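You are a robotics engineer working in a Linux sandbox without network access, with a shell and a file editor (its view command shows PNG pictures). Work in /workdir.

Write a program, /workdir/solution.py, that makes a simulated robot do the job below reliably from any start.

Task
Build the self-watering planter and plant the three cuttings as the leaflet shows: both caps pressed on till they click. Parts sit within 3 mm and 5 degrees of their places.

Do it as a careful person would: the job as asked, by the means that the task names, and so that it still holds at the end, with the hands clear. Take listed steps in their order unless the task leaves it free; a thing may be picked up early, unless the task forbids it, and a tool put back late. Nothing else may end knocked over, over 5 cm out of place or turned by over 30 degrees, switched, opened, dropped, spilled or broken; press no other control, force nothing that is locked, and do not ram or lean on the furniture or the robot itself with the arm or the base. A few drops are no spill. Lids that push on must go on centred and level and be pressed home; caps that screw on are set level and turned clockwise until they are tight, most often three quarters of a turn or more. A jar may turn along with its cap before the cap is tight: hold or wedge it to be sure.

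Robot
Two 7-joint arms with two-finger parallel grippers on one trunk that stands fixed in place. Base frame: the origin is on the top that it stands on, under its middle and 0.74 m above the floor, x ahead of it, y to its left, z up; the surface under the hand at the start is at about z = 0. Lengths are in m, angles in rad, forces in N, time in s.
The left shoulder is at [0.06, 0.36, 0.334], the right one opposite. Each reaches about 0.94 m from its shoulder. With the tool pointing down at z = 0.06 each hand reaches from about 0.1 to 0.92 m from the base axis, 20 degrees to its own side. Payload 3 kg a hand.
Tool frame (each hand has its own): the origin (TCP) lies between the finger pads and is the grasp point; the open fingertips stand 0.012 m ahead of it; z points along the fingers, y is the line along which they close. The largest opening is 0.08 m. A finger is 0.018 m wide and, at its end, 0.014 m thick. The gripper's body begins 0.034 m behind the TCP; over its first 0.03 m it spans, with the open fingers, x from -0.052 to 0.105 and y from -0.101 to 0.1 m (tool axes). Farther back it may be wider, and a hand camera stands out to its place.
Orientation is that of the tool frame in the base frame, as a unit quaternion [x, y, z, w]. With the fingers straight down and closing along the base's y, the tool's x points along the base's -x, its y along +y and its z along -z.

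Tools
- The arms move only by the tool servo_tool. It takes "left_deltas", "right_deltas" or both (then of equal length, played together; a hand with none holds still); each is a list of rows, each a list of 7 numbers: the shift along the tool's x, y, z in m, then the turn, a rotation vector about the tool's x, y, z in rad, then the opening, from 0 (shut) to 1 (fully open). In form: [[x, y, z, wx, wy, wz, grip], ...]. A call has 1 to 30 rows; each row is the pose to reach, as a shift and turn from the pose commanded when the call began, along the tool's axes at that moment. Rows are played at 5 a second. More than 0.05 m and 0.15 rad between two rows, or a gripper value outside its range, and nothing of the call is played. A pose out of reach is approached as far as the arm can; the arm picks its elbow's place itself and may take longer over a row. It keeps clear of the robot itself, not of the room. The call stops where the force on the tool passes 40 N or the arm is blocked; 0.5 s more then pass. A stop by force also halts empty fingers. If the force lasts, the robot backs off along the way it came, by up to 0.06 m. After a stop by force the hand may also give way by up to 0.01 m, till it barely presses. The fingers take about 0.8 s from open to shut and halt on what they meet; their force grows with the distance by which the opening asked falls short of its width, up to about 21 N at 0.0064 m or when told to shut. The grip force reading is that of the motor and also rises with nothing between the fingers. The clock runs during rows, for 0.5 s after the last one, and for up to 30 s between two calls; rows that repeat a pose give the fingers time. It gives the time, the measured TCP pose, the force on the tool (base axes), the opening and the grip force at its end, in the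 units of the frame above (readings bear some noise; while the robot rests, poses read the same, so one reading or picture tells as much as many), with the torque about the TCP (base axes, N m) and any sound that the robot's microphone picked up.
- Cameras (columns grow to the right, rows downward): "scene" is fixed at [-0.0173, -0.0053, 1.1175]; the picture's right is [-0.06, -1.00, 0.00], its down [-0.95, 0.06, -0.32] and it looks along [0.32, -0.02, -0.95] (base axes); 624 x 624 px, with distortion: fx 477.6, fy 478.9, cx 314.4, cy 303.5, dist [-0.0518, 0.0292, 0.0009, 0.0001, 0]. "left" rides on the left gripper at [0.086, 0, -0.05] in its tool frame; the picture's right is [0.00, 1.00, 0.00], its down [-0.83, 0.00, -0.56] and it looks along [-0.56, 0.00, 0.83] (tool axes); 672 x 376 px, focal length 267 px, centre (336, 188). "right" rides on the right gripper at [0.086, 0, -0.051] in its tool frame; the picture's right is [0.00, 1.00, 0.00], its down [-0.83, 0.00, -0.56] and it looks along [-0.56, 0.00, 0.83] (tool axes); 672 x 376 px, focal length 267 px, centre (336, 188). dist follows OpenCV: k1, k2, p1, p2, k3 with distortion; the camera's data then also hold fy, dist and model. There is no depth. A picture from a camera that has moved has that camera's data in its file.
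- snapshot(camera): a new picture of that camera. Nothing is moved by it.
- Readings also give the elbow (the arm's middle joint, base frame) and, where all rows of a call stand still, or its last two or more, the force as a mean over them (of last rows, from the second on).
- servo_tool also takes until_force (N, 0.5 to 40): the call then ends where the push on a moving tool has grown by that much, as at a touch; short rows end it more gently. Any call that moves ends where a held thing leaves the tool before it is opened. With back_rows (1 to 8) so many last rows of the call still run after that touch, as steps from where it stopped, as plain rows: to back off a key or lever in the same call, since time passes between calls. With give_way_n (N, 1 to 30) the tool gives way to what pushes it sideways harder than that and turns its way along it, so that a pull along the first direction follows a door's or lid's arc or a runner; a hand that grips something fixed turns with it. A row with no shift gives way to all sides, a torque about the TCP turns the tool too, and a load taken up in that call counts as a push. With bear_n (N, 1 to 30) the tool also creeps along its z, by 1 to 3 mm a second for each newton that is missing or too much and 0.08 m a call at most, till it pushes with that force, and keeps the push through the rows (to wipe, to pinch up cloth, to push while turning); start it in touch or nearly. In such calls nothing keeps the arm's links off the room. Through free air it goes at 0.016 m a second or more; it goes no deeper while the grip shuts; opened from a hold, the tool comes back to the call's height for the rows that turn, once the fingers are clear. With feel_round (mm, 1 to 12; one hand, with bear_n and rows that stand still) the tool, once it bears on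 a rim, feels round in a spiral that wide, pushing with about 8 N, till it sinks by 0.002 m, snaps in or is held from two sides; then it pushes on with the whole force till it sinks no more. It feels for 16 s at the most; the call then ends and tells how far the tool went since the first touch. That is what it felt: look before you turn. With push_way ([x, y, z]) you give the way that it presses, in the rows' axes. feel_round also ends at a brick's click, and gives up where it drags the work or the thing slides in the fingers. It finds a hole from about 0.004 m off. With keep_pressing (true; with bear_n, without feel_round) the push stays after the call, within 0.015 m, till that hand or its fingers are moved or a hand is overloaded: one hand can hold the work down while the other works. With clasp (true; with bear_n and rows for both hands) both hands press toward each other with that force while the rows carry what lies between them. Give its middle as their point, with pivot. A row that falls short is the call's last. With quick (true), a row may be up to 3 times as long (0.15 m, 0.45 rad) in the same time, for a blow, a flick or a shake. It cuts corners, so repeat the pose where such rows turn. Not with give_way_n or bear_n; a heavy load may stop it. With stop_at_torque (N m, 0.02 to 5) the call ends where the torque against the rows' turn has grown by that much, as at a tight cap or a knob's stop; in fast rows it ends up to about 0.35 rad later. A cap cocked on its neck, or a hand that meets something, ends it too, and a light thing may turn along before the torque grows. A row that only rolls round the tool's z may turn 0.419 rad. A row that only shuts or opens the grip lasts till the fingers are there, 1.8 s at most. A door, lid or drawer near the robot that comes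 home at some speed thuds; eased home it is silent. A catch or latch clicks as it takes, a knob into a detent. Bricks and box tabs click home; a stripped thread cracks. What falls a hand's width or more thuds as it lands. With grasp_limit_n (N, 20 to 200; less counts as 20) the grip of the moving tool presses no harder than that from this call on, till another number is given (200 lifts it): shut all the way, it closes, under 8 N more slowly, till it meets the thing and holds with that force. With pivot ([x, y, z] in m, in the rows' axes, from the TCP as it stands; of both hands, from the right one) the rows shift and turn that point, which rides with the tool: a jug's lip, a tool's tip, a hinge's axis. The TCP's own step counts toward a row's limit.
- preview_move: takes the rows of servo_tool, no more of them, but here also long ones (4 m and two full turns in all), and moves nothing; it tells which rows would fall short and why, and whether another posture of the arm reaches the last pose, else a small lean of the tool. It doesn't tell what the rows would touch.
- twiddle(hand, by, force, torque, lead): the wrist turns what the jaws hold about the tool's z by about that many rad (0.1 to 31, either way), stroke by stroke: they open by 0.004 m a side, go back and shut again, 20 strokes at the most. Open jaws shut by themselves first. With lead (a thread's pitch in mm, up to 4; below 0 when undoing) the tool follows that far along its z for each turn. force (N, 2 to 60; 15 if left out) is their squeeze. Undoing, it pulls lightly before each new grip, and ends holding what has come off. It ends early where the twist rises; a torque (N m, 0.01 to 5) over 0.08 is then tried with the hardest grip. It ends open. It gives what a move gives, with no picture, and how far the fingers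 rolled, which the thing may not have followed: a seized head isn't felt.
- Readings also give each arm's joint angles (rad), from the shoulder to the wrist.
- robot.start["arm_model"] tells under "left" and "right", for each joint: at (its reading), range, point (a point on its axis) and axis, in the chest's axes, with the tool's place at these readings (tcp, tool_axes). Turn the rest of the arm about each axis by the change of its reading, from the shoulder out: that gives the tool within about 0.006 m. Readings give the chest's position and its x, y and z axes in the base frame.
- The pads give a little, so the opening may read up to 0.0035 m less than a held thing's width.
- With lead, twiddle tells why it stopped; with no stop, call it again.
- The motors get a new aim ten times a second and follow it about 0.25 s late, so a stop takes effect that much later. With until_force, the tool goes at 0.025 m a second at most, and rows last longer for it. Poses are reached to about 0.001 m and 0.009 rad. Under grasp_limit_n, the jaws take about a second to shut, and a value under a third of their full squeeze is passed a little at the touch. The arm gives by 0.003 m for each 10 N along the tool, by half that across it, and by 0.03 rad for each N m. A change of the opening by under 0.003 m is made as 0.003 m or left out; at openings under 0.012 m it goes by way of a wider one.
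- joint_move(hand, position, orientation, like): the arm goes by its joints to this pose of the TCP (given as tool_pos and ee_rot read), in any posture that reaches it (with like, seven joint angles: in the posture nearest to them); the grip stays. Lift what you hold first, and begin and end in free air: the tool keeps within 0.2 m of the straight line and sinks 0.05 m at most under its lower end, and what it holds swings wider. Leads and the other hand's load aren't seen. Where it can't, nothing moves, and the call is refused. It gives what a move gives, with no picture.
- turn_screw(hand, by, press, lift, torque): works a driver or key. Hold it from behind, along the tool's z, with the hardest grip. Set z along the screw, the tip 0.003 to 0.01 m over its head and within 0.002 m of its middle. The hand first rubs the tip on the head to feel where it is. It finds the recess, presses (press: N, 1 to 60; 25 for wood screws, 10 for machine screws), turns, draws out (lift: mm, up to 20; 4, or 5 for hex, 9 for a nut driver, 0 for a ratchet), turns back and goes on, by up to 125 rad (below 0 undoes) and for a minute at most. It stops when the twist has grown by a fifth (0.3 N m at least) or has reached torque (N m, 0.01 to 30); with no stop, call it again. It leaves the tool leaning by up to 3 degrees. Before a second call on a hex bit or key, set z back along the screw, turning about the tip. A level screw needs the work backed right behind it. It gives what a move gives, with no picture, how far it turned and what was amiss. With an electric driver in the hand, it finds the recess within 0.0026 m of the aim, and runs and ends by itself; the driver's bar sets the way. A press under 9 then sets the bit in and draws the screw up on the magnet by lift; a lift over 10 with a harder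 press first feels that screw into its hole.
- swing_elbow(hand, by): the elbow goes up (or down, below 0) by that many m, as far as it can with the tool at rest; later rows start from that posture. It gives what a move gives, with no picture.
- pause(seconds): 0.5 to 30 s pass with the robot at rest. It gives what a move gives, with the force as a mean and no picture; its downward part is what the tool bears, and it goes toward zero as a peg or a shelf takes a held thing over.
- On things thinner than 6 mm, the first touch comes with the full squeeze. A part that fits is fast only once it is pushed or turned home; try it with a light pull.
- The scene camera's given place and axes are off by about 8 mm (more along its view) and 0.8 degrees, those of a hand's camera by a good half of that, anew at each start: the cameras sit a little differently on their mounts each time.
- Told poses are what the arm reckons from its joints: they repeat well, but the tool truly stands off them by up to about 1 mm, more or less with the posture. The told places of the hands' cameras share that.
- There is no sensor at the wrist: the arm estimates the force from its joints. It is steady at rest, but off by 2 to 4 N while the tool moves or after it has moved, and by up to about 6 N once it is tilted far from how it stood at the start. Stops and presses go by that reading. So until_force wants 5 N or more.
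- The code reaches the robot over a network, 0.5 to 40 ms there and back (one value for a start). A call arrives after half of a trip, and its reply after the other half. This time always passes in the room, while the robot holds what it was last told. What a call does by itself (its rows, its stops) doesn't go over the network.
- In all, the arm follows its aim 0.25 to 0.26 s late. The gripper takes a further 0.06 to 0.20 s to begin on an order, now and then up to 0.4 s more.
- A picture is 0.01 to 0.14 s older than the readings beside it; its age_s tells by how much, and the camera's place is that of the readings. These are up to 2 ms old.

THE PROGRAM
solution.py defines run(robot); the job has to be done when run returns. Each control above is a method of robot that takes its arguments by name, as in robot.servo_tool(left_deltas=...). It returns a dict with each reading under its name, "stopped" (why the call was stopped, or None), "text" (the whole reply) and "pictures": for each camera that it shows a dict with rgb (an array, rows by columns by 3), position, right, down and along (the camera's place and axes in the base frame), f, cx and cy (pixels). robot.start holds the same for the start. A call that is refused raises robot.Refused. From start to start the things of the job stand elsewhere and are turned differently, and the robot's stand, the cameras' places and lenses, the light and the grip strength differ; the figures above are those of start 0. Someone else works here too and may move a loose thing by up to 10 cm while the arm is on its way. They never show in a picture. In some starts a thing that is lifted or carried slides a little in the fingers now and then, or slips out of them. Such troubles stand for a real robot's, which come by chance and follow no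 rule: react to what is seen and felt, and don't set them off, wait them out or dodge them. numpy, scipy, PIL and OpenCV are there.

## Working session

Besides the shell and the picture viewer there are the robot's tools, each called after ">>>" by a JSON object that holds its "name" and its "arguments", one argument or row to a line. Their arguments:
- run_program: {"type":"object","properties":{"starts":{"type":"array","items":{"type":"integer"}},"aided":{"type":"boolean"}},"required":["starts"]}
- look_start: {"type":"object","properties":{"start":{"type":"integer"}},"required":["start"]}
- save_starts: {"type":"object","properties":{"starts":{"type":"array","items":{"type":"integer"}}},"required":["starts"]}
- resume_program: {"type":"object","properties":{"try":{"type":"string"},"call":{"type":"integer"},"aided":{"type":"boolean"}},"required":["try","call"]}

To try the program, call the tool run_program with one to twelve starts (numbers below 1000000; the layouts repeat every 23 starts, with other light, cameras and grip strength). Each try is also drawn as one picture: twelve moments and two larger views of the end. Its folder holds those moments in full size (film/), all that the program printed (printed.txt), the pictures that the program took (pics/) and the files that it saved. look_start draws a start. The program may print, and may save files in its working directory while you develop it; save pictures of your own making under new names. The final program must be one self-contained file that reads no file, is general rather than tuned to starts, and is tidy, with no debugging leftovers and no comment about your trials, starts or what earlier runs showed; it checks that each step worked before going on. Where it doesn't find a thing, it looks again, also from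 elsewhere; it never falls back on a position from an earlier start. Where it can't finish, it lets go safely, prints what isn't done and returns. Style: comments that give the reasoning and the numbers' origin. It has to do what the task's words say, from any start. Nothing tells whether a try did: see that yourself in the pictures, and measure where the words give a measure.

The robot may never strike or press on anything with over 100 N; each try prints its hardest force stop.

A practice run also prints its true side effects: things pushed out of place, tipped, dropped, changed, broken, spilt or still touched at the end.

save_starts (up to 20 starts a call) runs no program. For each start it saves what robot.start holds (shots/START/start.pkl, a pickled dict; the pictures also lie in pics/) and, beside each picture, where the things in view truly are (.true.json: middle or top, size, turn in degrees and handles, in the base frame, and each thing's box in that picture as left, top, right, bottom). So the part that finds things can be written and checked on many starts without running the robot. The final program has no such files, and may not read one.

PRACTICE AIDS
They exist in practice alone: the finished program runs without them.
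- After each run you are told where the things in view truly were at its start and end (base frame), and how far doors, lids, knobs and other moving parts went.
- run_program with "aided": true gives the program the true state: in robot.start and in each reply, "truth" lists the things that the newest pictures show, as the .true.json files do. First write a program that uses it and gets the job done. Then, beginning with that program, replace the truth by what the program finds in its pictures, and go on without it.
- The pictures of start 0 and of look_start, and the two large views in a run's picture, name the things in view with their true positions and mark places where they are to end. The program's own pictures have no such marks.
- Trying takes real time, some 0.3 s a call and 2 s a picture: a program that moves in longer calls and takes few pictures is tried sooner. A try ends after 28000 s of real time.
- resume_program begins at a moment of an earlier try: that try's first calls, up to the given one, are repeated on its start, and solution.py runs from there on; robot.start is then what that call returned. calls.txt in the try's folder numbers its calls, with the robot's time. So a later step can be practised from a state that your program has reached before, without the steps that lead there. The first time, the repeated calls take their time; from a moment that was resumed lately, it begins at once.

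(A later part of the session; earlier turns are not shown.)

```bash
cd /workdir && cat src/h_job.py
```

```text
# ----------------------------------------------------------------------------- the job

CAPS = (FILLER_CAP, GAUGE_CAP)
TOUCH = 6       # N; the force reading strays by up to 4 N while the tool moves


class Step:
    """One part's place: at this point (mm) in the frame of the thing that the step base has fitted.
    From where the part first meets its hole or neck it sinks by sink; from above all round it, by
    depth. It has gone in once it stands no more than proud over its place. A part that its hole
    does not centre may be left as far off as play."""

    def __init__(self, shape, base, at, sink=0, depth=None, proud=3, play=np.inf):
        self.shape, self.base, self.at = shape, base, np.array(at) * MM
        self.sink, self.lift = sink * MM, (depth or sink) * MM + HOVER
        self.proud, self.play = proud * MM, play * MM
        self.thing = None

    @property
    def guide(self):
        """The thing by which the place is measured. So that the play of pot and cutting does not
        add up, a cutting goes by the deck."""
        return (self.base.base if self.shape is CUTTING else self.base).thing

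    @property
    def seat(self):
        base = self.base.thing.pose if self.base.thing else self.base.seat
        return base @ pose_of(self.at)

    @property
    def place(self):
        return Place(self.seat, self.lift, self.shape.turns)

    def holds(self, thing):
        """Whether the thing is down in this place. A part that has missed its hole stands at least
        7 mm too high. Only a cutting is free to turn, and the task allows 5 degrees."""
        off = inverse(self.place.nearest(self.shape, thing.pose)) @ thing.pose
        rise = np.abs((placed(off, self.shape.corners) - self.shape.corners)[:, 2]).max()
        return bool(rise < 0.004 and np.hypot(*off[:2, 3]) < (0.01 if self.shape is DECK else 0.005)
                    and tilt_of(off) < 5 * DEG and abs(yaw_of(off)) < 3.5 * DEG)

    def miss(self, thing):
        """How far the thing's middle is off to the side."""
        return np.hypot(*(thing.middle - placed(self.seat, self.shape.middle))[:2])

    def met_by(self, thing):
        """Whether the thing may stay as it is. A millimetre is allowed for the measurement."""
        return self.holds(thing) and self.miss(thing) < self.play + 0.001


def leaflet_steps(trough):
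    """The steps in the leaflet's order. A cutting's lower leaf points to the end with the gauge.
    The deck is only 2.5 mm high at its middle when one side is caught on the rim; caps stand
    2 mm high till they click. Of the task's 3 mm, up to 1.5 go to the deck's play in the trough.
    An arch rocks by up to 2 mm for a while, and stays 4 mm off if it tips to the end of its play."""
    start = Step(TROUGH, None, (0, 0, 0))
    start.thing = trough
    deck = Step(DECK, start, (0, 0, 53), sink=7, proud=1.8)
    pots = [Step(POT, deck, (*place, -13), sink=25) for place in POT_PLACES]
    tube = Step(TUBE, deck, (*GAUGE_PLACE, -45), sink=57)
    return [*[Step(WICK, start, (*place, 8), sink=12, depth=52) for place in POT_PLACES],
            deck, Step(FILLER_CAP, deck, (*FILLER_PLACE, 14), sink=11, proud=4), *pots,
            tube, Step(FLOAT, tube, (0, 0, 4), sink=91),
            Step(GAUGE_CAP, tube, (0, 0, 87), sink=8, depth=22, proud=4),
            *[Step(ARCH, deck, (*place, 12), sink=20, play=2) for place in ARCH_PLACES],
            *[Step(CUTTING, pot, (0, 0, 4), sink=36, play=1.2) for pot in pots]]


class Builder(Crew):
    """Carries out the steps."""

    def __init__(self, robot):
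        super().__init__(robot)
        self.steps = leaflet_steps(self.trough)
        self.checked = False    # the whole planter has been looked at since the last move

    # -- handling

    def enter(self, arm, way):
        self.planner.tried.append((arm, way.goal))
        self.travel(arm, way.gate_joints, way.gate)
        arm.way = way

    def lift(self, arm):
        """Straight up to the top of the hand's way."""
        arm.move(moved(arm.aim, max(arm.way.above[2, 3] - arm.aim[2, 3], 0.001) * UP), pace=0.25)

    def leave(self, arm):
        """Up and out of the hand's way, into free air."""
        if arm.aim[2, 3] < arm.way.above[2, 3] - 0.003:
            self.lift(arm)
        way, arm.way = arm.way, None
        arm.move(way.gate, pace=0.5)

    def measure_hold(self, arm, view):
        """Fits the held thing to the view. Between the flat pads it can only slide along them, turn
        about the line along which they close and, where it is round, roll. Mostly it has not, so a
        larger slide has to fit clearly better."""
        thing, trials = arm.load, []
        _, _, along, point = (arm.hold @ arm.grip.frame)[:3].T
        frame = view.tool @ pose_of(point) @ turn(y=np.arctan2(along[0], along[2]))
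        for slide, handicap in ((0.0005, 0), (0.003, 0.08), (0.007, 0.15)):
            thing.pose = view.tool @ arm.hold
            roll = 0.015 + 12 * slide * (thing.shape is not DECK)
            spread = [slide, 0.0005, slide, 0.015, 0.01 + 15 * slide, roll]
            support, count = align(thing, [view], self.others(), spread, 0.001 + 2 * slide, frame=frame)
            change = inverse(view.tool) @ thing.pose @ inverse(arm.hold)  # DEV
            note('  hold', slide / MM, support, count, change[:3, 3] / MM, rotation_vector(change[:3, :3]) / DEG, 'err', Dev.err(thing))  # DEV
            # A few edges are soon matched by chance, so they count for less.
            trials.append((support * count / (count + 15) - handicap, inverse(view.tool) @ thing.pose))
            if trials[-1][0] > 0.75:
                break
        support, hold = max(trials, key=lambda trial: trial[0])
        arm.hold = hold if support > 0.33 else arm.hold
        thing.pose = view.tool @ arm.hold

    def pick(self, plan):
        """Takes the thing. It is measured from three heights on the way, as it may have been moved."""
        arm, thing, way = plan.arm, plan.thing, plan.pick
        expected, views = thing.pose, []
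        Dev.tag = 'pick ' + thing.shape.name  # DEV
        self.stand_aside(self.planner.other(arm), plan.aside)
        arm.set_opening(plan.grip.openings[0])
        self.enter(arm, way)
        for slide in (0.003, 0.002):
            views.append(self.look(arm))
            there = self.measure(thing, views[-1:], slide) and self.measure(thing, views, slide)
            thing.lost = not there or gap_between(thing.pose, expected)[0] > 0.012
            if any(other.lost for other in self.things):
                self.planner.tried.pop()
                raise Trouble("something is not where it was")
            arm.move(moved(thing.pose @ inverse(expected) @ way.goal, way.lift * UP))
        thing.set_here = False
        if arm.lower(way.lift, 0.004, TOUCH + 2):
            thing.sure = False
            raise Trouble(f"the fingers met something on their way to the {thing.shape.name}")
        self.measure(thing, views + [self.look(arm)], 0.001)
        # 20 N is the gentlest grip that there is; 200 lifts the limit.
        arm.set_opening(0, grasp_limit_n=20 if thing.shape is CUTTING else 200)
        note('  width', arm.width / MM)  # DEV
        if not -0.005 < arm.width - plan.grip.width < 0.003:    # the pads give by up to 3.5 mm
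            thing.sure = thing.lost     # either way it is looked for close by
            raise Trouble(f"the fingers did not close on the {thing.shape.name}")
        # Closing has drawn the grip's point into the middle between the pads.
        hold = inverse(arm.pose) @ thing.pose
        arm.hold = moved(hold, [0, -placed(hold, plan.grip.point)[1], 0])
        arm.load, arm.grip, arm.origin = thing, plan.grip, Place(thing.pose, thing.lift)
        thing.held, thing.lost = True, False
        self.lift(arm)
        Dev.tag = 'lifted ' + thing.shape.name  # DEV
        self.measure_hold(arm, self.look(arm))
        self.leave(arm)
        self.planner.tried.pop()

    def put(self, arm, way, place, step=None):
        """Sets the held thing into the place, which is the step's if there is one, and lets go."""
        thing, sink = arm.load, step.sink if step else max(place.lift - HOVER, 0.005)
        self.enter(arm, way)
        for _ in range(3):
            # The part and its place are measured in the same pictures, so that errors cancel.
            Dev.tag = 'hover ' + thing.shape.name  # DEV
            arm.move(way.above, pace=0.5)
            for height in (sink + 0.008, sink + 0.003):
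                view = self.look(arm)
                self.measure_hold(arm, view)
                if step and (step.guide.lost or not self.measure(step.guide, [view], 0.001)):
                    step.guide.lost = True
                    raise Trouble(f"the {step.guide.shape.name} is not where it was")
                goal = (step.place if step else place).nearest(thing.shape, way.goal @ arm.hold) @ inverse(arm.hold)
                if not self.planner.allows(goal, arm.grip.openings[1]):
                    raise Trouble(f"the {thing.shape.name} has slid too far in the fingers")
                arm.move(moved(goal, (arm.aim[2, 3] - goal[2, 3]) * UP), moved(goal, height * UP), pace=0.15)
            arm.snapped = False
            if self.feed(arm, goal, sink, step):
                break
            self.lift(arm)
        else:
            step.base.thing.sure = False
            raise Trouble(f"the {thing.shape.name} does not go into its place")
        thing.pose = moved(goal, (arm.pose - goal)[:3, 3] * [1, 1, 0]) @ arm.hold
        thing.lift, thing.clicked, thing.presses = max(way.lift, PICK_LIFT), arm.snapped, 0
        arm.load, thing.held, thing.set_here = None, False, True
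        self.let_go(arm, thing, step)
        for _ in range(3):
            if step and thing.sure and step.miss(thing) > step.play:
                self.centre(arm, thing, step)
        self.leave(arm)
        if step and thing.sure:
            self.planner.tried.clear()

    def let_go(self, arm, thing, step):
        """Opens the fingers, lifts them off, and looks whether the thing has stayed in its place.
        What is under strain follows one finger, so the fingers first give it just 2 mm each."""
        thing.sure = False
        arm.set_opening(arm.grip.width + 0.0042)
        arm.set_opening(arm.grip.openings[1])
        self.lift(arm)
        Dev.tag = 'left ' + thing.shape.name  # DEV
        views = [self.look(arm)]
        thing.sure = self.sits(thing, step, views) if step else self.measure(thing, views, 0.002)
        note('  TRUE', Dev.rec(thing), step and step.miss(thing) / MM)  # DEV

    def centre(self, arm, thing, step):
        """Takes the thing that the hand has just left, and sets it in the middle of its place. A
        cutting may have missed by chance or for hanging aslant, so half the miss is allowed for."""
        seat = step.place.nearest(thing.shape, thing.pose)
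        if thing.shape is CUTTING:
            arm.hold = moved(arm.hold, arm.hold[:3, :3] @ ((inverse(seat) @ thing.pose)[:3, 3] * [0.5, 0.5, 0]))
        grasp, goal = thing.pose @ inverse(arm.hold), seat @ inverse(arm.hold)
        note('  centre', step.miss(thing) / MM)  # DEV
        thing.sure = False
        arm.move(moved(grasp, arm.way.lift * UP), pace=0.25)
        if not arm.lower(arm.way.lift, 0.004, TOUCH):
            arm.set_opening(0)
            arm.move(moved(grasp, 0.003 * UP), moved(goal, 0.003 * UP), pace=0.05)
            arm.lower(0.006, 0.001, TOUCH)
            note('  refed', (arm.pose - goal)[:3, 3] / MM, arm.force)  # DEV
            thing.pose = goal @ arm.hold
            self.let_go(arm, thing, step)

    def feed(self, arm, goal, sink, step):
        """Lowers the held thing, from just over its hole, till it bears. True if it is then home.
        Where it stops short, it stands on the rim, and the hand feels round for the hole."""
        def height():
            return arm.pose[2, 3] - goal[2, 3]

        touched = arm.lower(0.006, 0.001, TOUCH) or arm.lower(sink + 0.003, 0.0015, TOUCH)
        note('  fed', touched, (arm.pose - goal)[:3, 3] / MM, arm.force)  # DEV
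        if step and height() > step.proud:
            arm.play([arm.aim] * 3, bear_n=8, feel_round=3, push_way=(-arm.aim[2, :3]).tolist())
            note('  felt', (arm.pose - goal)[:3, 3] / MM, arm.force)  # DEV
        if not step or height() < step.proud:
            return touched or not step
        # It may have slid up between the fingers, or down.
        hold = arm.hold
        self.measure_hold(arm, self.look(arm))
        return (arm.pose @ arm.hold - goal @ hold)[2, 3] < step.proud

    def sits(self, thing, step, views):
        """Whether the views show the thing in the step's place. An arch may lean in its sockets by
        up to 3 degrees."""
        shape, others = thing.shape, self.others(thing)
        seat = step.place.nearest(thing.shape, thing.pose)  # DEV
        trials = [Thing(shape, thing.pose @ turn(x=tip * DEG)) for tip in ((0, -2.5, 2.5) if shape is ARCH else (0,))]
        if shape is CUTTING and len(views) > 1:
            spin_by_leaves(trials[0], views, others, self.planner.table)
        lean = 0.025 if shape in (ARCH, DECK) else 0.008
        spin = 0.08 if shape is CUTTING else 0.002 / shape.extent * bool(shape.turns)
        fits = [align(trial, views, others, [0.001, 0.001, 0.002, lean, lean, spin],
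                      0.004 + lean * shape.height, frame=thing.pose) for trial in trials]
        (support, count), trial = max(fits), trials[fits.index(max(fits))]
        colour = colour_shown(trial, views, others)
        note('  sits', thing.shape.name, support, count, colour, (trial.pose - seat)[:3, 3] / MM, gap_between(trial.pose, seat)[1] / DEG, 'err', Dev.err(trial))  # DEV
        if count >= 20 and not (borne_out(support, colour) and step.holds(trial)):
            return False
        thing.pose = trial.pose if count >= 20 else thing.pose
        return True

    def push(self, arm, way, place):
        """Pushes a thing along with the held tube, and puts the tube away."""
        thing = place.thing
        self.enter(arm, way)
        arm.move(way.above, pace=0.5)
        Dev.tag = 'push ' + thing.shape.name  # DEV
        view = self.look(arm)
        self.measure_hold(arm, view)
        if thing.lost or not self.measure(thing, [view], 0.002):
            thing.lost = True
            raise Trouble(f"the {thing.shape.name} is not where it was")
        goal = moved(way.goal, (Push(thing, place.shift).pose - way.goal @ arm.hold)[:3, 3])
        arm.move(moved(goal, way.lift * UP), pace=0.25)
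        thing.sure = thing.set_here = False     # it is looked for round the push's end
        if not arm.lower(way.lift, 0.003, TOUCH):
            arm.creep(place.shift, 0.003, TOUCH)
            thing.pose = moved(thing.pose, 0.9 * (arm.pose - goal)[:3, 3] * [1, 1, 0])
            note('  pushed', (arm.pose - goal)[:3, 3] / MM, arm.force)  # DEV
            arm.move(goal, pace=0.25)
            self.look(arm)  # DEV
        self.leave(arm)
        self.set_aside(arm)

    def press(self, cap):
        """Presses the cap with the shut fingertips, harder each time, till it is heard to snap."""
        arm, way, aside = self.planner.poke(cap)
        Dev.tag = 'press ' + cap.shape.name  # DEV
        self.stand_aside(self.planner.other(arm), aside)
        arm.set_opening(0)
        self.enter(arm, way)
        before = cap.pose
        self.measure(cap, [self.look(arm)], 0.001)
        above = moved(way.above, (cap.pose - before)[:3, 3])
        arm.move(above, pace=0.3)
        arm.snapped = False
        # The arm gives 3 mm for each 10 N and stops 0.25 s late, so longer strides press harder.
        arm.lower(way.lift + 0.004, 0.002, TOUCH)
        note('  touch', (arm.pose - way.goal)[:3, 3] / MM, arm.force)  # DEV
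        for force, stride in ((15, 0.001), (25, 0.001), (35, 0.001), (40, 0.002)):
            if not arm.snapped:
                arm.lower(0.016, stride, force)
                note('  pressed', force, (arm.pose - way.goal)[:3, 3] / MM, arm.force, arm.snapped)  # DEV
                arm.move(above, pace=0.25)
        cap.clicked, cap.presses = arm.snapped, cap.presses + (not arm.snapped)
        self.leave(arm)
        if not cap.clicked:
            raise Trouble(f"the {cap.shape.name} did not click")

    # -- when something has gone wrong

    def set_aside(self, arm):
        """Puts the held thing on a free spot or back where it was. If there is no such way, it is
        lowered where it is till it bears."""
        thing = arm.load
        thing.pose = arm.pose @ arm.hold
        attitudes = [True] if thing.shape is DECK else [True] * (thing.standing and thing.shape.stands) + [False]
        places = [Place(thing.set_down(spot, upright), HOVER, 0, spot=True)
                  for upright in attitudes for spot in self.planner.free_spots(thing)]
        for place in places + [arm.origin] if thing.shape.stands else [arm.origin] + places:
            way = self.planner.way_down(arm, place)
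            if way:
                self.put(arm, way, place)
                thing.sure = thing.set_here = False     # the trouble may have come from a false idea of it
                return
        arm.way = Way(arm.aim, 0)
        with suppress(Trouble):
            arm.lower(arm.aim[2, 3], 0.004, TOUCH)
        arm.set_opening(arm.grip.openings[0])
        self.mislay(arm)

    def mislay(self, arm):
        """Notes that the hand's load has left it and lies somewhere below."""
        thing, arm.load = arm.load, None
        thing.pose = arm.pose @ arm.hold
        thing.pose = moved(thing.pose, -thing.bottom * UP)
        thing.held, thing.lost, thing.sure, thing.lift = False, True, True, PICK_LIFT

    def recover(self):
        """Brings both hands, empty, into free air."""
        for arm in self.arms:
            for _ in range(4):
                try:
                    if arm.load and arm.width < arm.grip.width - 0.005:
                        self.mislay(arm)
                    if not arm.load and arm.width > arm.opening + 0.003:      # shut on something else
                        arm.set_opening(arm.width + 0.012)
                    if arm.way:
                        self.leave(arm)
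                    if arm.load:
                        self.set_aside(arm)
                except Trouble as trouble:
                    self.report(trouble)

    def report(self, trouble):
        print(f"Trouble: {trouble}.")
        note('TROUBLE', trouble); Dev.trouble()  # DEV
        if isinstance(trouble, Slip) and trouble.arm.load:
            self.mislay(trouble.arm)

    # -- the steps

    def early_move(self):
        """Parts that stand close to the trough may be hemmed in once the planter has grown. The
        plan that takes the next such part away while that is easier; or None."""
        planter = [Thing(step.shape, step.seat) for step in self.steps]
        shapes = [step.shape for step in self.steps]
        for thing in self.things:
            beside = (np.abs(placed(inverse(self.trough.pose), thing.middle)[:2]) < [0.33, 0.21]).all()
            if beside and thing.shape.stands and not (thing.fitted or thing.shape is DECK) and thing.early_moves:
                first = shapes.index(thing.shape)
                gone = [other for other in self.things if other.shape in shapes[:first]]
                move = self.planner.early_move(thing, self.steps[first].place,
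                                               planter[:first + shapes.count(thing.shape) - 1], gone)
                thing.early_moves = thing.early_moves - 1 if move else 0
                if move:
                    return move
        return None

    def advance(self, step):
        """One move toward getting the step done; or, if a part is in its place, the step's end."""
        place = step.place
        loose = [thing for thing in self.planner.all(step.shape) if not thing.fitted]
        for thing in loose:
            if step.met_by(thing) and thing.presses < 2:
                if step.shape in CAPS and not thing.clicked:
                    self.press(thing)
                if step.shape is DECK:      # feeling for the rim may have dragged the trough along
                    self.shift(self.trough, levelled(thing.pose))
                if step.shape not in (ARCH, CUTTING):
                    thing.pose = step.seat
                step.thing, thing.fitted = thing, True
                return
        plan = (step.shape is DECK and self.early_move()) or self.planner.next_move(loose, place)
        if not plan:
            loose[0].sure = False
            raise Trouble(f"no grip is to be had on the {step.shape.name}")
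        self.checked = False
        note('PLAN', plan.thing.shape.name, plan.arm.side, plan.thing.middle / MM, 'g', plan.thing.shape.grips.index(plan.grip), Dev.pit(plan.pick), Dev.pit(plan.put), plan.cost, plan.place is place or plan.place.pose[:3, 3] / MM)  # DEV
        if step.shape is DECK and plan.place is place:
            # The deck will hide the trough, so the hand measures that from the same posture beforehand.
            Dev.tag = 'before deck'  # DEV
            self.stand_aside(self.planner.other(plan.arm), plan.aside)
            self.travel(plan.arm, plan.put.gate_joints, plan.put.gate)
            self.measure(self.trough, [self.look(plan.arm)], 0.003)
        self.pick(plan)
        if isinstance(plan.place, Push):
            self.push(plan.arm, plan.put, plan.place)
        else:
            self.put(plan.arm, plan.put, plan.place, step if plan.place is place else None)

    def check(self):
        """Looks at the finished planter from all sides. What does not seem to sit gets a closer look."""
        Dev.tag = 'check'  # DEV
        views = self.look_round(self.trough.middle + 0.06 * UP, 0.2, 0.25, 4)
        self.measure(self.planner.all(DECK)[0], views, 0.001)
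        for step in self.steps:
            step.thing.sure = step.shape in (WICK, FLOAT) or self.sits(step.thing, step, views)     # those are covered
        self.checked = True

    def build(self):
        self.survey()
        troubles = 0
        for _ in range(8 * len(self.steps)):
            try:
                self.update_map()
                for step in self.steps:
                    # A part that has been knocked since is set anew, unless it is latched or carries others.
                    fast = any(other.base is step and other.thing for other in self.steps)
                    if step.thing and not (step.met_by(step.thing) or fast or step.thing.clicked):
                        step.thing.fitted, step.thing = False, None
                step = next((step for step in self.steps if not step.thing), None)
                if step:
                    self.advance(step)
                elif self.checked:
                    return
                else:
                    self.check()
            except Trouble as trouble:
                troubles += 1
                if troubles > 20 or isinstance(trouble, DeadEnd):
                    raise
                self.report(trouble)
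                self.recover()

    def finish(self):
        """Leaves the hands empty and clear, and tells what is not done."""
        self.recover()
        for arm in self.arms:
            with suppress(Trouble):
                self.stand_aside(arm, self.planner.rest(arm))
        left = [step.shape.name for step in self.steps if not (step.thing and step.holds(step.thing))]
        print(f"Not done: {', '.join(left)}." if left else "The planter is built and planted.")


def run(robot):
    builder = Builder(robot)
    Dev.things = lambda: builder.things  # DEV
    try:
        builder.build()
    except Exception as trouble:    # whatever it is, the hands still have to let go safely
        note(traceback.format_exc())  # DEV
        builder.report(trouble)
    builder.finish()
```

```bash
cd /workdir && cat src/a_head.py src/b_shapes.py
```

```text
"""Builds the self-watering planter of the leaflet with two arms and their hand cameras.

The hands first photograph the whole table, calibrate their cameras on the trough and find
every part. Then the parts go in one by one, in the leaflet's order. Each is measured again from
close by, gripped, measured in the fingers, fed into its place with a force stop, and looked at
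once it is released. A part that lies on its side, or that cannot be taken the way it has to go
in, is first stood on a free spot of the table.

Lengths are in m and angles in rad, except where a number is multiplied by MM or DEG. A pose is a
4 x 4 matrix. The parts' measures were taken from pictures of the parts.
"""
import re
from contextlib import suppress
from functools import cached_property, lru_cache

import cv2
import numpy as np
from scipy.ndimage import gaussian_filter1d, map_coordinates
from scipy.spatial import ConvexHull, cKDTree
from scipy.spatial.distance import cdist
from scipy.spatial.transform import Rotation

MM = 0.001
DEG = np.pi / 180
UP = np.array([0.0, 0.0, 1.0])


class Trouble(Exception):
    """A step did not go as planned. The caller looks again and tries anew."""


class NoWay(Trouble):
    """An arm finds no free way to where it should go. It has not moved."""


class Blocked(Trouble):
    """An arm has met something, or cannot go on."""


class DeadEnd(Trouble):
    """Trying anew would not help."""


class Slip(Trouble):
    """The held thing has left this arm's fingers."""

    def __init__(self, arm):
        super().__init__(f"a part slipped out of the {arm.side} hand")
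        self.arm = arm


# ----------------------------------------------------------------------------- poses

def pose_of(position=(0, 0, 0), rotation=None):
    pose = np.eye(4)
    pose[:3, 3] = position
    if rotation is not None:
        pose[:3, :3] = rotation
    return pose


def trued(pose):
    """The pose with its axes made exactly square."""
    return pose_of(pose[:3, 3], Rotation.from_matrix(pose[:3, :3]).as_matrix())


def turn(x=0.0, y=0.0, z=0.0):
    """The pose that turns by this rotation vector."""
    return pose_of(rotation=cv2.Rodrigues(np.array([x, y, z], float))[0])


def turns_about(axis, angles):
    """The poses that turn by these angles about x (0), y (1) or z (2)."""
    poses = np.tile(np.eye(4), (len(angles), 1, 1))
    i, j = (axis + 1) % 3, (axis + 2) % 3
    poses[:, i, i] = poses[:, j, j] = np.cos(angles)
    poses[:, j, i], poses[:, i, j] = np.sin(angles), -np.sin(angles)
    return poses


def moved(pose, by):
    """The pose (or poses) shifted along the base axes."""
    pose = pose.copy()
    pose[..., :3, 3] += by
    return pose


def placed(pose, points):
    return np.asarray(points) @ pose[:3, :3].T + pose[:3, 3]


def inverse(pose):
    back = np.zeros_like(pose)
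    back[..., :3, :3] = pose[..., :3, :3].swapaxes(-1, -2)
    back[..., :3, 3:] = -back[..., :3, :3] @ pose[..., :3, 3:]
    back[..., 3, 3] = 1
    return back


def rotation_vector(rotation):
    return Rotation.from_matrix(rotation).as_rotvec()


def unit(vector):
    vector = np.asarray(vector, float)
    return vector / np.maximum(np.linalg.norm(vector, axis=-1, keepdims=True), 1e-12)


def yaw_of(pose):
    return np.arctan2(pose[1, 0], pose[0, 0])


def tilt_of(pose):
    return np.arccos(np.clip(pose[2, 2], -1, 1))


def wrapped(angle):
    return (angle + np.pi) % (2 * np.pi) - np.pi


def levelled(pose):
    """The upright pose on the table under this one."""
    return pose_of(pose[:3, 3] * [1, 1, 0]) @ turn(z=yaw_of(pose))


def gap_between(a, b):
    """How far apart two poses are, and by what angle."""
    return np.linalg.norm(a[:3, 3] - b[:3, 3]), np.linalg.norm(rotation_vector(a[:3, :3].T @ b[:3, :3]))


def between(a, b, share):
    """The pose that lies this share of the way from a to b."""
    twist = rotation_vector(a[:3, :3].T @ b[:3, :3])
    return moved(a @ turn(*(twist * share)), (b[:3, 3] - a[:3, 3]) * share)


def tool_pose(position, yaw=0.0, pitch=0.0):
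    """Fingers down, the camera toward -x; then pitched about the line along which the fingers
    close (above 0 the camera rises over the TCP), and turned about the vertical."""
    return pose_of(position) @ turn(z=yaw) @ turn(y=pitch + np.pi)


# ----------------------------------------------------------------------------- the things' shapes

def ring(radius, middle, count=40):
    angles = np.arange(count) * 2 * np.pi / count
    return np.c_[radius * np.cos(angles), radius * np.sin(angles), np.zeros(count)] + middle


class Piece:
    """A convex piece of a thing, given by its corners in mm."""

    def __init__(self, corners, colour=None):
        self.corners = np.asarray(corners, float) * MM
        self.colour = colour
        self.middle = self.corners.mean(0)
        self.extent = np.linalg.norm(self.corners - self.middle, axis=1).max()
        hull = ConvexHull(self.corners)
        self.faces = np.unique(hull.equations.round(5), axis=0)
        # Points over the surface, about 6 mm apart, for keeping clear of it.
        skin = []
        for triangle in self.corners[hull.simplices]:
            count = int(np.linalg.norm(triangle - triangle[[1, 2, 0]], axis=1).max() / 0.005) + 1
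            i, j = np.triu_indices(count + 1)
            skin.append(np.c_[i, j - i, count - j] / count @ triangle)
        skin = np.vstack([self.corners, *skin])
        self.skin = skin[np.unique((skin / 0.006).round(), axis=0, return_index=True)[1]]

    def heights(self, points):
        """How far the points lie over each face."""
        return points @ self.faces[:, :3].T + self.faces[:, 3]

    def span(self, start, ends):
        """Where the lines from start (0) through ends (1) enter and leave the piece. A line
        that misses it leaves before it enters."""
        rates = (ends - start) @ self.faces[:, :3].T
        meets = -self.heights(start) / np.where(np.abs(rates) < 1e-12, 1e-12, rates)
        return (np.where(rates < 0, meets, -np.inf).max(1),
                np.where(rates >= 0, meets, np.inf).min(1))


def lathed(*profile, at=(0, 0), colour=None):
    """A round piece from its (height, radius) pairs."""
    return Piece(np.vstack([ring(radius, [*at, height]) for height, radius in profile]), colour)


def block(xs, ys, zs):
    return Piece([[x, y, z] for x in xs for y in ys for z in zs])


def rod(start, end, radius):
    way = unit(np.subtract(end, start))
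    across = np.array([[way[2], 0, -way[0]], [0, 1, 0], way])     # rods lie in the x-z plane
    section = ring(radius, [0, 0, 0], 20) @ across
    return Piece(np.vstack([section + start, section + end]))


def circle_mark(middle, radius, brighter):
    """A sharp round edge on a level face: its points, outward directions, and on which side it
    is brighter (1 inside, -1 outside, 0 unknown)."""
    count = int(np.clip(3 * radius, 20, 48))
    return ring(radius, middle, count) * MM, ring(1, [0, 0, 0], count), np.full(count, brighter)


def line_mark(start, end, outward, count):
    return np.linspace(start, end, count) * MM, np.tile(outward, (count, 1)), np.ones(count)


class Grip:
    """A place to hold a thing by: a rod of this width through a point (mm). The pads' middles may
    lie up to leeway (mm, back and forth) along the rod from there. They close across the rod from
    any side or, where it is flat, along closing. On their way they may have to pass a wider spot.
    Second-best grips have a cost."""

    def __init__(self, point, width, leeway, along=UP, closing=None, passing=0, cost=0.0):
        self.point, self.width, self.leeway = np.array(point) * MM, width * MM, np.array(leeway) * MM
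        self.openings = max(width, passing) * MM + np.array([0.014, 0.009])     # to take, to let go
        self.flat, self.cost = closing is not None, cost
        across = closing if self.flat else (0, 1, 0)
        self.frame = pose_of(self.point, np.array([np.cross(across, along), across, along]).T)

    def holds(self, side, lean, along, across):
        """The thing's poses in the tool frame, and their costs, for numbers from 0 to 1: from
        which side the pads close, how the fingers lean about that line, and how far off the best
        spot the pads lie. They are 18 mm square, with their middles 2 mm ahead of the TCP."""
        side = 2 * np.pi * (np.floor(2 * side) / 2 if self.flat else side)
        lean, along, across = 2 * np.pi * lean, 2 * along - 1, 2 * across - 1
        brink = 0.007 * (np.abs(np.cos(lean)) + np.abs(np.sin(lean)))       # 2 mm inside their edge
        shifts = np.c_[brink * across, 0 * across, np.abs(along) * self.leeway[(along > 0).astype(int)]]
        pads = turns_about(2, side) @ moved(turns_about(1, lean), shifts)
        off = 0.6 * along ** 2 + across ** 2
        return inverse(self.frame @ pads @ pose_of([0, 0, -0.002])), self.cost + 0.7 * off + 0.6 * off ** 2


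def end_grip(length):
    """A short round thing that lies can be taken by its two ends."""
    return Grip((0, 0, length / 2), length, (-4, 4), along=(1, 0, 0), closing=UP, cost=1)


class Shape:
    """A kind of thing. Its frame has z up and its origin under its middle as it stands.

    grips lists the best first. turns counts the ways that it may be turned about z in its place;
    0 for any way. A thing that is not outlined is measured by its marks alone. solid picks the
    points (mm) of its surface by which it is looked for.
    """

    def __init__(self, name, colour, pieces, marks=(), grips=(), turns=0, outlined=True, solid=None):
        self.name, self.colour, self.pieces = name, colour, pieces
        self.marks = [np.concatenate(column) for column in zip(*marks)]
        self.grips, self.turns = grips, turns
        self.body = [piece for piece in pieces if piece.colour != "leaf"]
        self.outlined = pieces if outlined else []
        self.corners = np.vstack([piece.corners for piece in self.body])
        self.skin = np.vstack([piece.skin for piece in pieces])
        self.height = self.corners[:, 2].max()
        self.radius = np.linalg.norm(self.corners[:, :2], axis=1).max()
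        self.width = np.ptp(self.corners[:, :2], axis=0).min()
        self.middle = np.array([0, 0, self.height / 2])
        # A part stands safely on the table if it is at least a sixth as wide as it is tall.
        self.stands = bool(grips and self.width > self.height / 6)
        self.extent = np.linalg.norm(self.skin - self.middle, axis=1).max()
        self.large = self.extent > 0.15
        # Probes lie a little inside it, where pictures from any side show its colour. The halo
        # lies a little outside, where they should not.
        skin = np.vstack([piece.skin for piece in self.body])
        outward = np.vstack([piece.faces[piece.heights(piece.skin).argmax(1), :3] for piece in self.body])
        some = np.random.default_rng(0).permutation(np.flatnonzero(solid(skin / MM) if solid else skin[:, 2] > -1))
        count = int(np.clip(2000 * self.extent, 60, 200))
        self.probes = (skin - 0.0015 * outward)[some[:count]]
        if self.large:      # from above, all pictures show its colour over it and under it too
            some = some[np.abs(outward[some, 2]) < 0.9]
        halo, hull = (skin + 0.006 * outward)[some[:8 * count]], ConvexHull(self.corners).equations
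        self.halo = halo[(halo @ hull[:, :3].T + hull[:, 3]).max(1) > 0.004][:count]

    @cached_property
    def sparse_skin(self):
        """Points of its skin, each as far as may be from those before: the first few will do for it."""
        chosen, apart = [], np.linalg.norm(self.skin - self.middle, axis=1)
        for _ in range(250):
            chosen.append(self.skin[apart.argmax()])
            apart = np.minimum(apart, np.linalg.norm(self.skin - chosen[-1], axis=1))
        return np.array(chosen)


PICK_LIFT = 0.045       # straight up out of the board's deepest hole (25 mm), with room to spare


class Thing:
    def __init__(self, shape, pose):
        self.shape, self.pose = shape, pose
        self.held = False
        self.fitted = False     # sits in its place in the planter
        self.lift = PICK_LIFT   # how far straight up it has to be lifted from where it is
        self.lost = False       # it is not where its pose says
        self.sure = True        # its pose is, or was till it was lost, good enough to plan a grip
        self.set_here = False   # the robot itself has set it where it is
        self.clicked = False    # a cap that was heard to snap on
        self.presses = 0        # how often a cap was pressed in vain since it was set on
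        self.early_moves = 3    # how often it may still be moved before its turn

    @property
    def pose(self):
        return self._pose

    @pose.setter
    def pose(self, pose):
        """Each measurement builds on the last, so rounding errors would grow if left in."""
        self._pose = trued(pose)

    @property
    def middle(self):
        return placed(self.pose, self.shape.middle)

    @property
    def bottom(self):
        return placed(self.pose, self.shape.corners)[:, 2].min()

    @property
    def standing(self):
        return bool(tilt_of(self.pose) < 0.3)

    def set_down(self, spot, upright):
        """Its pose when set down on the spot, by the least turn: upright, or else on its side."""
        tilt = tilt_of(self.pose)
        wanted = 0 if upright else tilt if abs(tilt - np.pi / 2) < 0.3 else np.pi / 2
        hinge = unit(np.cross(UP, self.pose[:3, 2]) + [1e-6, 0, 0])
        pose = turn(*hinge * (wanted - tilt)) @ moved(self.pose, -self.middle)
        return moved(pose, spot - placed(pose, self.shape.corners)[:, 2].min() * UP)


# Places in the frame of the trough or the deck (mm): x runs toward the end with the gauge.
POT_PLACES = [(-115, -8), (-25, -8), (65, -8)]
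GAUGE_PLACE = (140, -28)
FILLER_PLACE = (140, 28)
ARCH_PLACES = [(-105, 46), (35, 46)]
ARCH_SOCKETS = [(x + leg, y) for x, y in ARCH_PLACES for leg in (-45, 45)]

TROUGH = Shape("trough", "grey", [
    block((-175, 175), (-57, 57), (0, 5)),
    block((-180, 180), (-62.5, -57), (0, 60)), block((-180, 180), (57, 62.5), (0, 60)),
    block((-180, -174.5), (-57, 57), (0, 60)), block((174.5, 180), (-57, 57), (0, 60)),
    *[lathed((0, 11), (20, 11), at=place) for place in POT_PLACES]], marks=[
    *[circle_mark((*place, 20), 11.2, 1) for place in POT_PLACES],
    *[circle_mark((*place, 20), 6.4, -1) for place in POT_PLACES],
    circle_mark((*GAUGE_PLACE, 18), 17.2, 1), circle_mark((*GAUGE_PLACE, 18), 11.6, -1)], outlined=False)

DECK_TOP = 12       # over the lower edge of the lip that drops into the trough
DECK = Shape("deck", "white", [
    block((-180, 180), (-62.5, 62.5), (8, DECK_TOP)), block((-173, 173), (-56, 56), (0, 8)),
    block((16, 24), (-33, 17), (DECK_TOP, 36)),
    lathed((DECK_TOP, 10.5), (25, 10.5), at=FILLER_PLACE),
    *[lathed((DECK_TOP, 8), (32, 8), at=place) for place in ARCH_SOCKETS]], marks=[
    *[line_mark((-176, side * 62.5, DECK_TOP), (176, side * 62.5, DECK_TOP), (0, side, 0), 60)
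      for side in (-1, 1)],
    *[line_mark((side * 180, -59, DECK_TOP), (side * 180, 59, DECK_TOP), (side, 0, 0), 24)
      for side in (-1, 1)],
    *[circle_mark((*place, DECK_TOP), 24, -1) for place in POT_PLACES],
    circle_mark((*GAUGE_PLACE, DECK_TOP), 11.5, -1), circle_mark((*FILLER_PLACE, 25), 6.5, -1),
    *[circle_mark((*place, 32), 4.3, -1) for place in ARCH_SOCKETS]],
    grips=[Grip((20, -3, 27), 8, (-2, 6), closing=(1, 0, 0))], turns=1, outlined=False,
    solid=lambda points: cdist(points[:, :2], [*POT_PLACES, GAUGE_PLACE]).min(1) > 27)

WICK = Shape("wick", "cream", [lathed((0, 5), (1, 6), (35, 6), (36, 5))],
             marks=[circle_mark((0, 0, 36), 5.2, 0)],
             grips=[Grip((0, 0, 29), 12, (-11, 10)), end_grip(36)])
FILLER_CAP = Shape("filler cap", "blue", [lathed((0, 16), (18, 16), (19.4, 15.4), (20, 14))],
                   grips=[Grip((0, 0, 14), 32, (-4, 7)), end_grip(20)])
POT = Shape("pot", "clay", [lathed((0, 20), (26, 23.5)), lathed((26, 28), (40, 28))],
            marks=[circle_mark((0, 0, 40), 24.5, -1)],
            grips=[Grip((0, 0, 38), 56, (-5, 5))])
# The tube is held just under its collar, where the pads lie on it over their whole height.
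TUBE = Shape("gauge tube", "green", [lathed((0, 10), (1, 11), (95, 11)), lathed((82, 14), (86, 14))],
             marks=[circle_mark((0, 0, 95), 8, -1)],
             grips=[Grip((0, 0, 70), 22, (-20, 1), passing=28), Grip((0, 0, 86), 28, (-2, 3), cost=0.7)])
FLOAT = Shape("gauge float", "red", [
    lathed((0, 5), (2, 7), (30, 7), (35, 2.6)), lathed((35, 2.6), (83, 2.6)),
    lathed((83, 2.6), (87, 6), (102, 6), (105, 4))],
    grips=[Grip((0, 0, 103), 12, (-8, 3)), Grip((0, 0, 20), 14, (-6, 6), cost=1)])
GAUGE_CAP = Shape("gauge cap", "clear", [lathed((0, 15), (34, 15), (36, 14.5), (37.5, 13), (38, 11))],
                  grips=[Grip((0, 0, 23), 30, (-8, 10)), end_grip(38)])
ARCH_LINE = [(-45, 0, 0), *[(-45 * np.cos(a), 0, 126 + 45 * np.sin(a))
                            for a in np.linspace(0, np.pi, 11)], (45, 0, 0)]
ARCH = Shape("cane arch", "cane", [rod(a, b, 4) for a, b in zip(ARCH_LINE, ARCH_LINE[1:])], grips=[
    Grip((0, 0, 170), 8, (-2, 2), along=(1, 0, 0), closing=(0, 1, 0)),
    *[Grip((x, 0, 110), 8, (-30, 10), cost=1) for x in (-45, 45)]], turns=2)
# Points round the edge of each leaf, from its stalk, and two on its midrib.
LOWER_LEAF = [
    (7.3, 2.9, 46.7), (7.9, -5.5, 47.4), (11.1, -11.1, 52.7), (16.4, -11.2, 57.9),
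    (20.7, -9.8, 62.4), (25.4, -6.4, 65.4), (31.3, -1.7, 68.7), (37.9, 4.1, 72.1),
    (31.4, 9, 68.7), (24.2, 14.5, 64.9), (20.6, 16.3, 61.9), (15, 18, 56.9),
    (10.7, 17.3, 52.6), (8.3, 12.3, 48), (17.4, 3.4, 55.1), (26.7, 3.6, 62.6)]
UPPER_LEAF = [
    (-6.2, -5.2, 60.9), (-9.2, 5.5, 63), (-11.9, 9.1, 67.9), (-15.5, 8.7, 73.7),
    (-20.7, 5.5, 78.3), (-24.5, 0.9, 82), (-29.4, -5.2, 85.3), (-34.7, -12.1, 88.1),
    (-28.6, -15.1, 84.3), (-21.7, -18.4, 79.8), (-17.5, -19.4, 77.1), (-11.8, -20.8, 70.9),
    (-6.7, -18, 65.3), (-5.3, -14.2, 61.8), (-16, -6.9, 70.4), (-25, -8.9, 78.3)]
CUTTING = Shape("cutting", "brown", [
    lathed((0, 15), (2, 16), (34, 19)), lathed((34, 5.8), (119, 5.8), (120, 5)),
    Piece(LOWER_LEAF, "leaf"), Piece(UPPER_LEAF, "leaf")],
    grips=[Grip((0, 0, 110), 12, (-8, 9))], turns=1)

# The board has recesses, 15 mm deep, for wicks, float, tube and cuttings, and four sockets.
BOARD_TOP = 20
RECESSES = [(-90, -95, 6.5), (-45, -95, 6.5), (0, -95, 6.5), (45, -95, 7.5), (95, -95, 11.5),
            (-85, -10, 17.7), (0, -10, 17.7), (85, -10, 17.7)]
BOARD = Shape("parts board", "wood", [
    block((-125, 125), (-115, 115), (0, BOARD_TOP)),
    *[lathed((BOARD_TOP, 7.5), (30, 7.5), at=(x, 85)) for x in (-107.5, -17.5, 17.5, 107.5)]],
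    marks=[circle_mark((x, y, BOARD_TOP), radius, -1) for x, y, radius in RECESSES])
LEAFLET = Shape("leaflet", "print", [Piece([[x, y, z] for x in (-210, 210) for y, z in (
    (-96, 0), (96, 0), (54, 265), (60, 262))])], solid=lambda points: (points[:, 1] < 40) & (points[:, 2] < 5))
```

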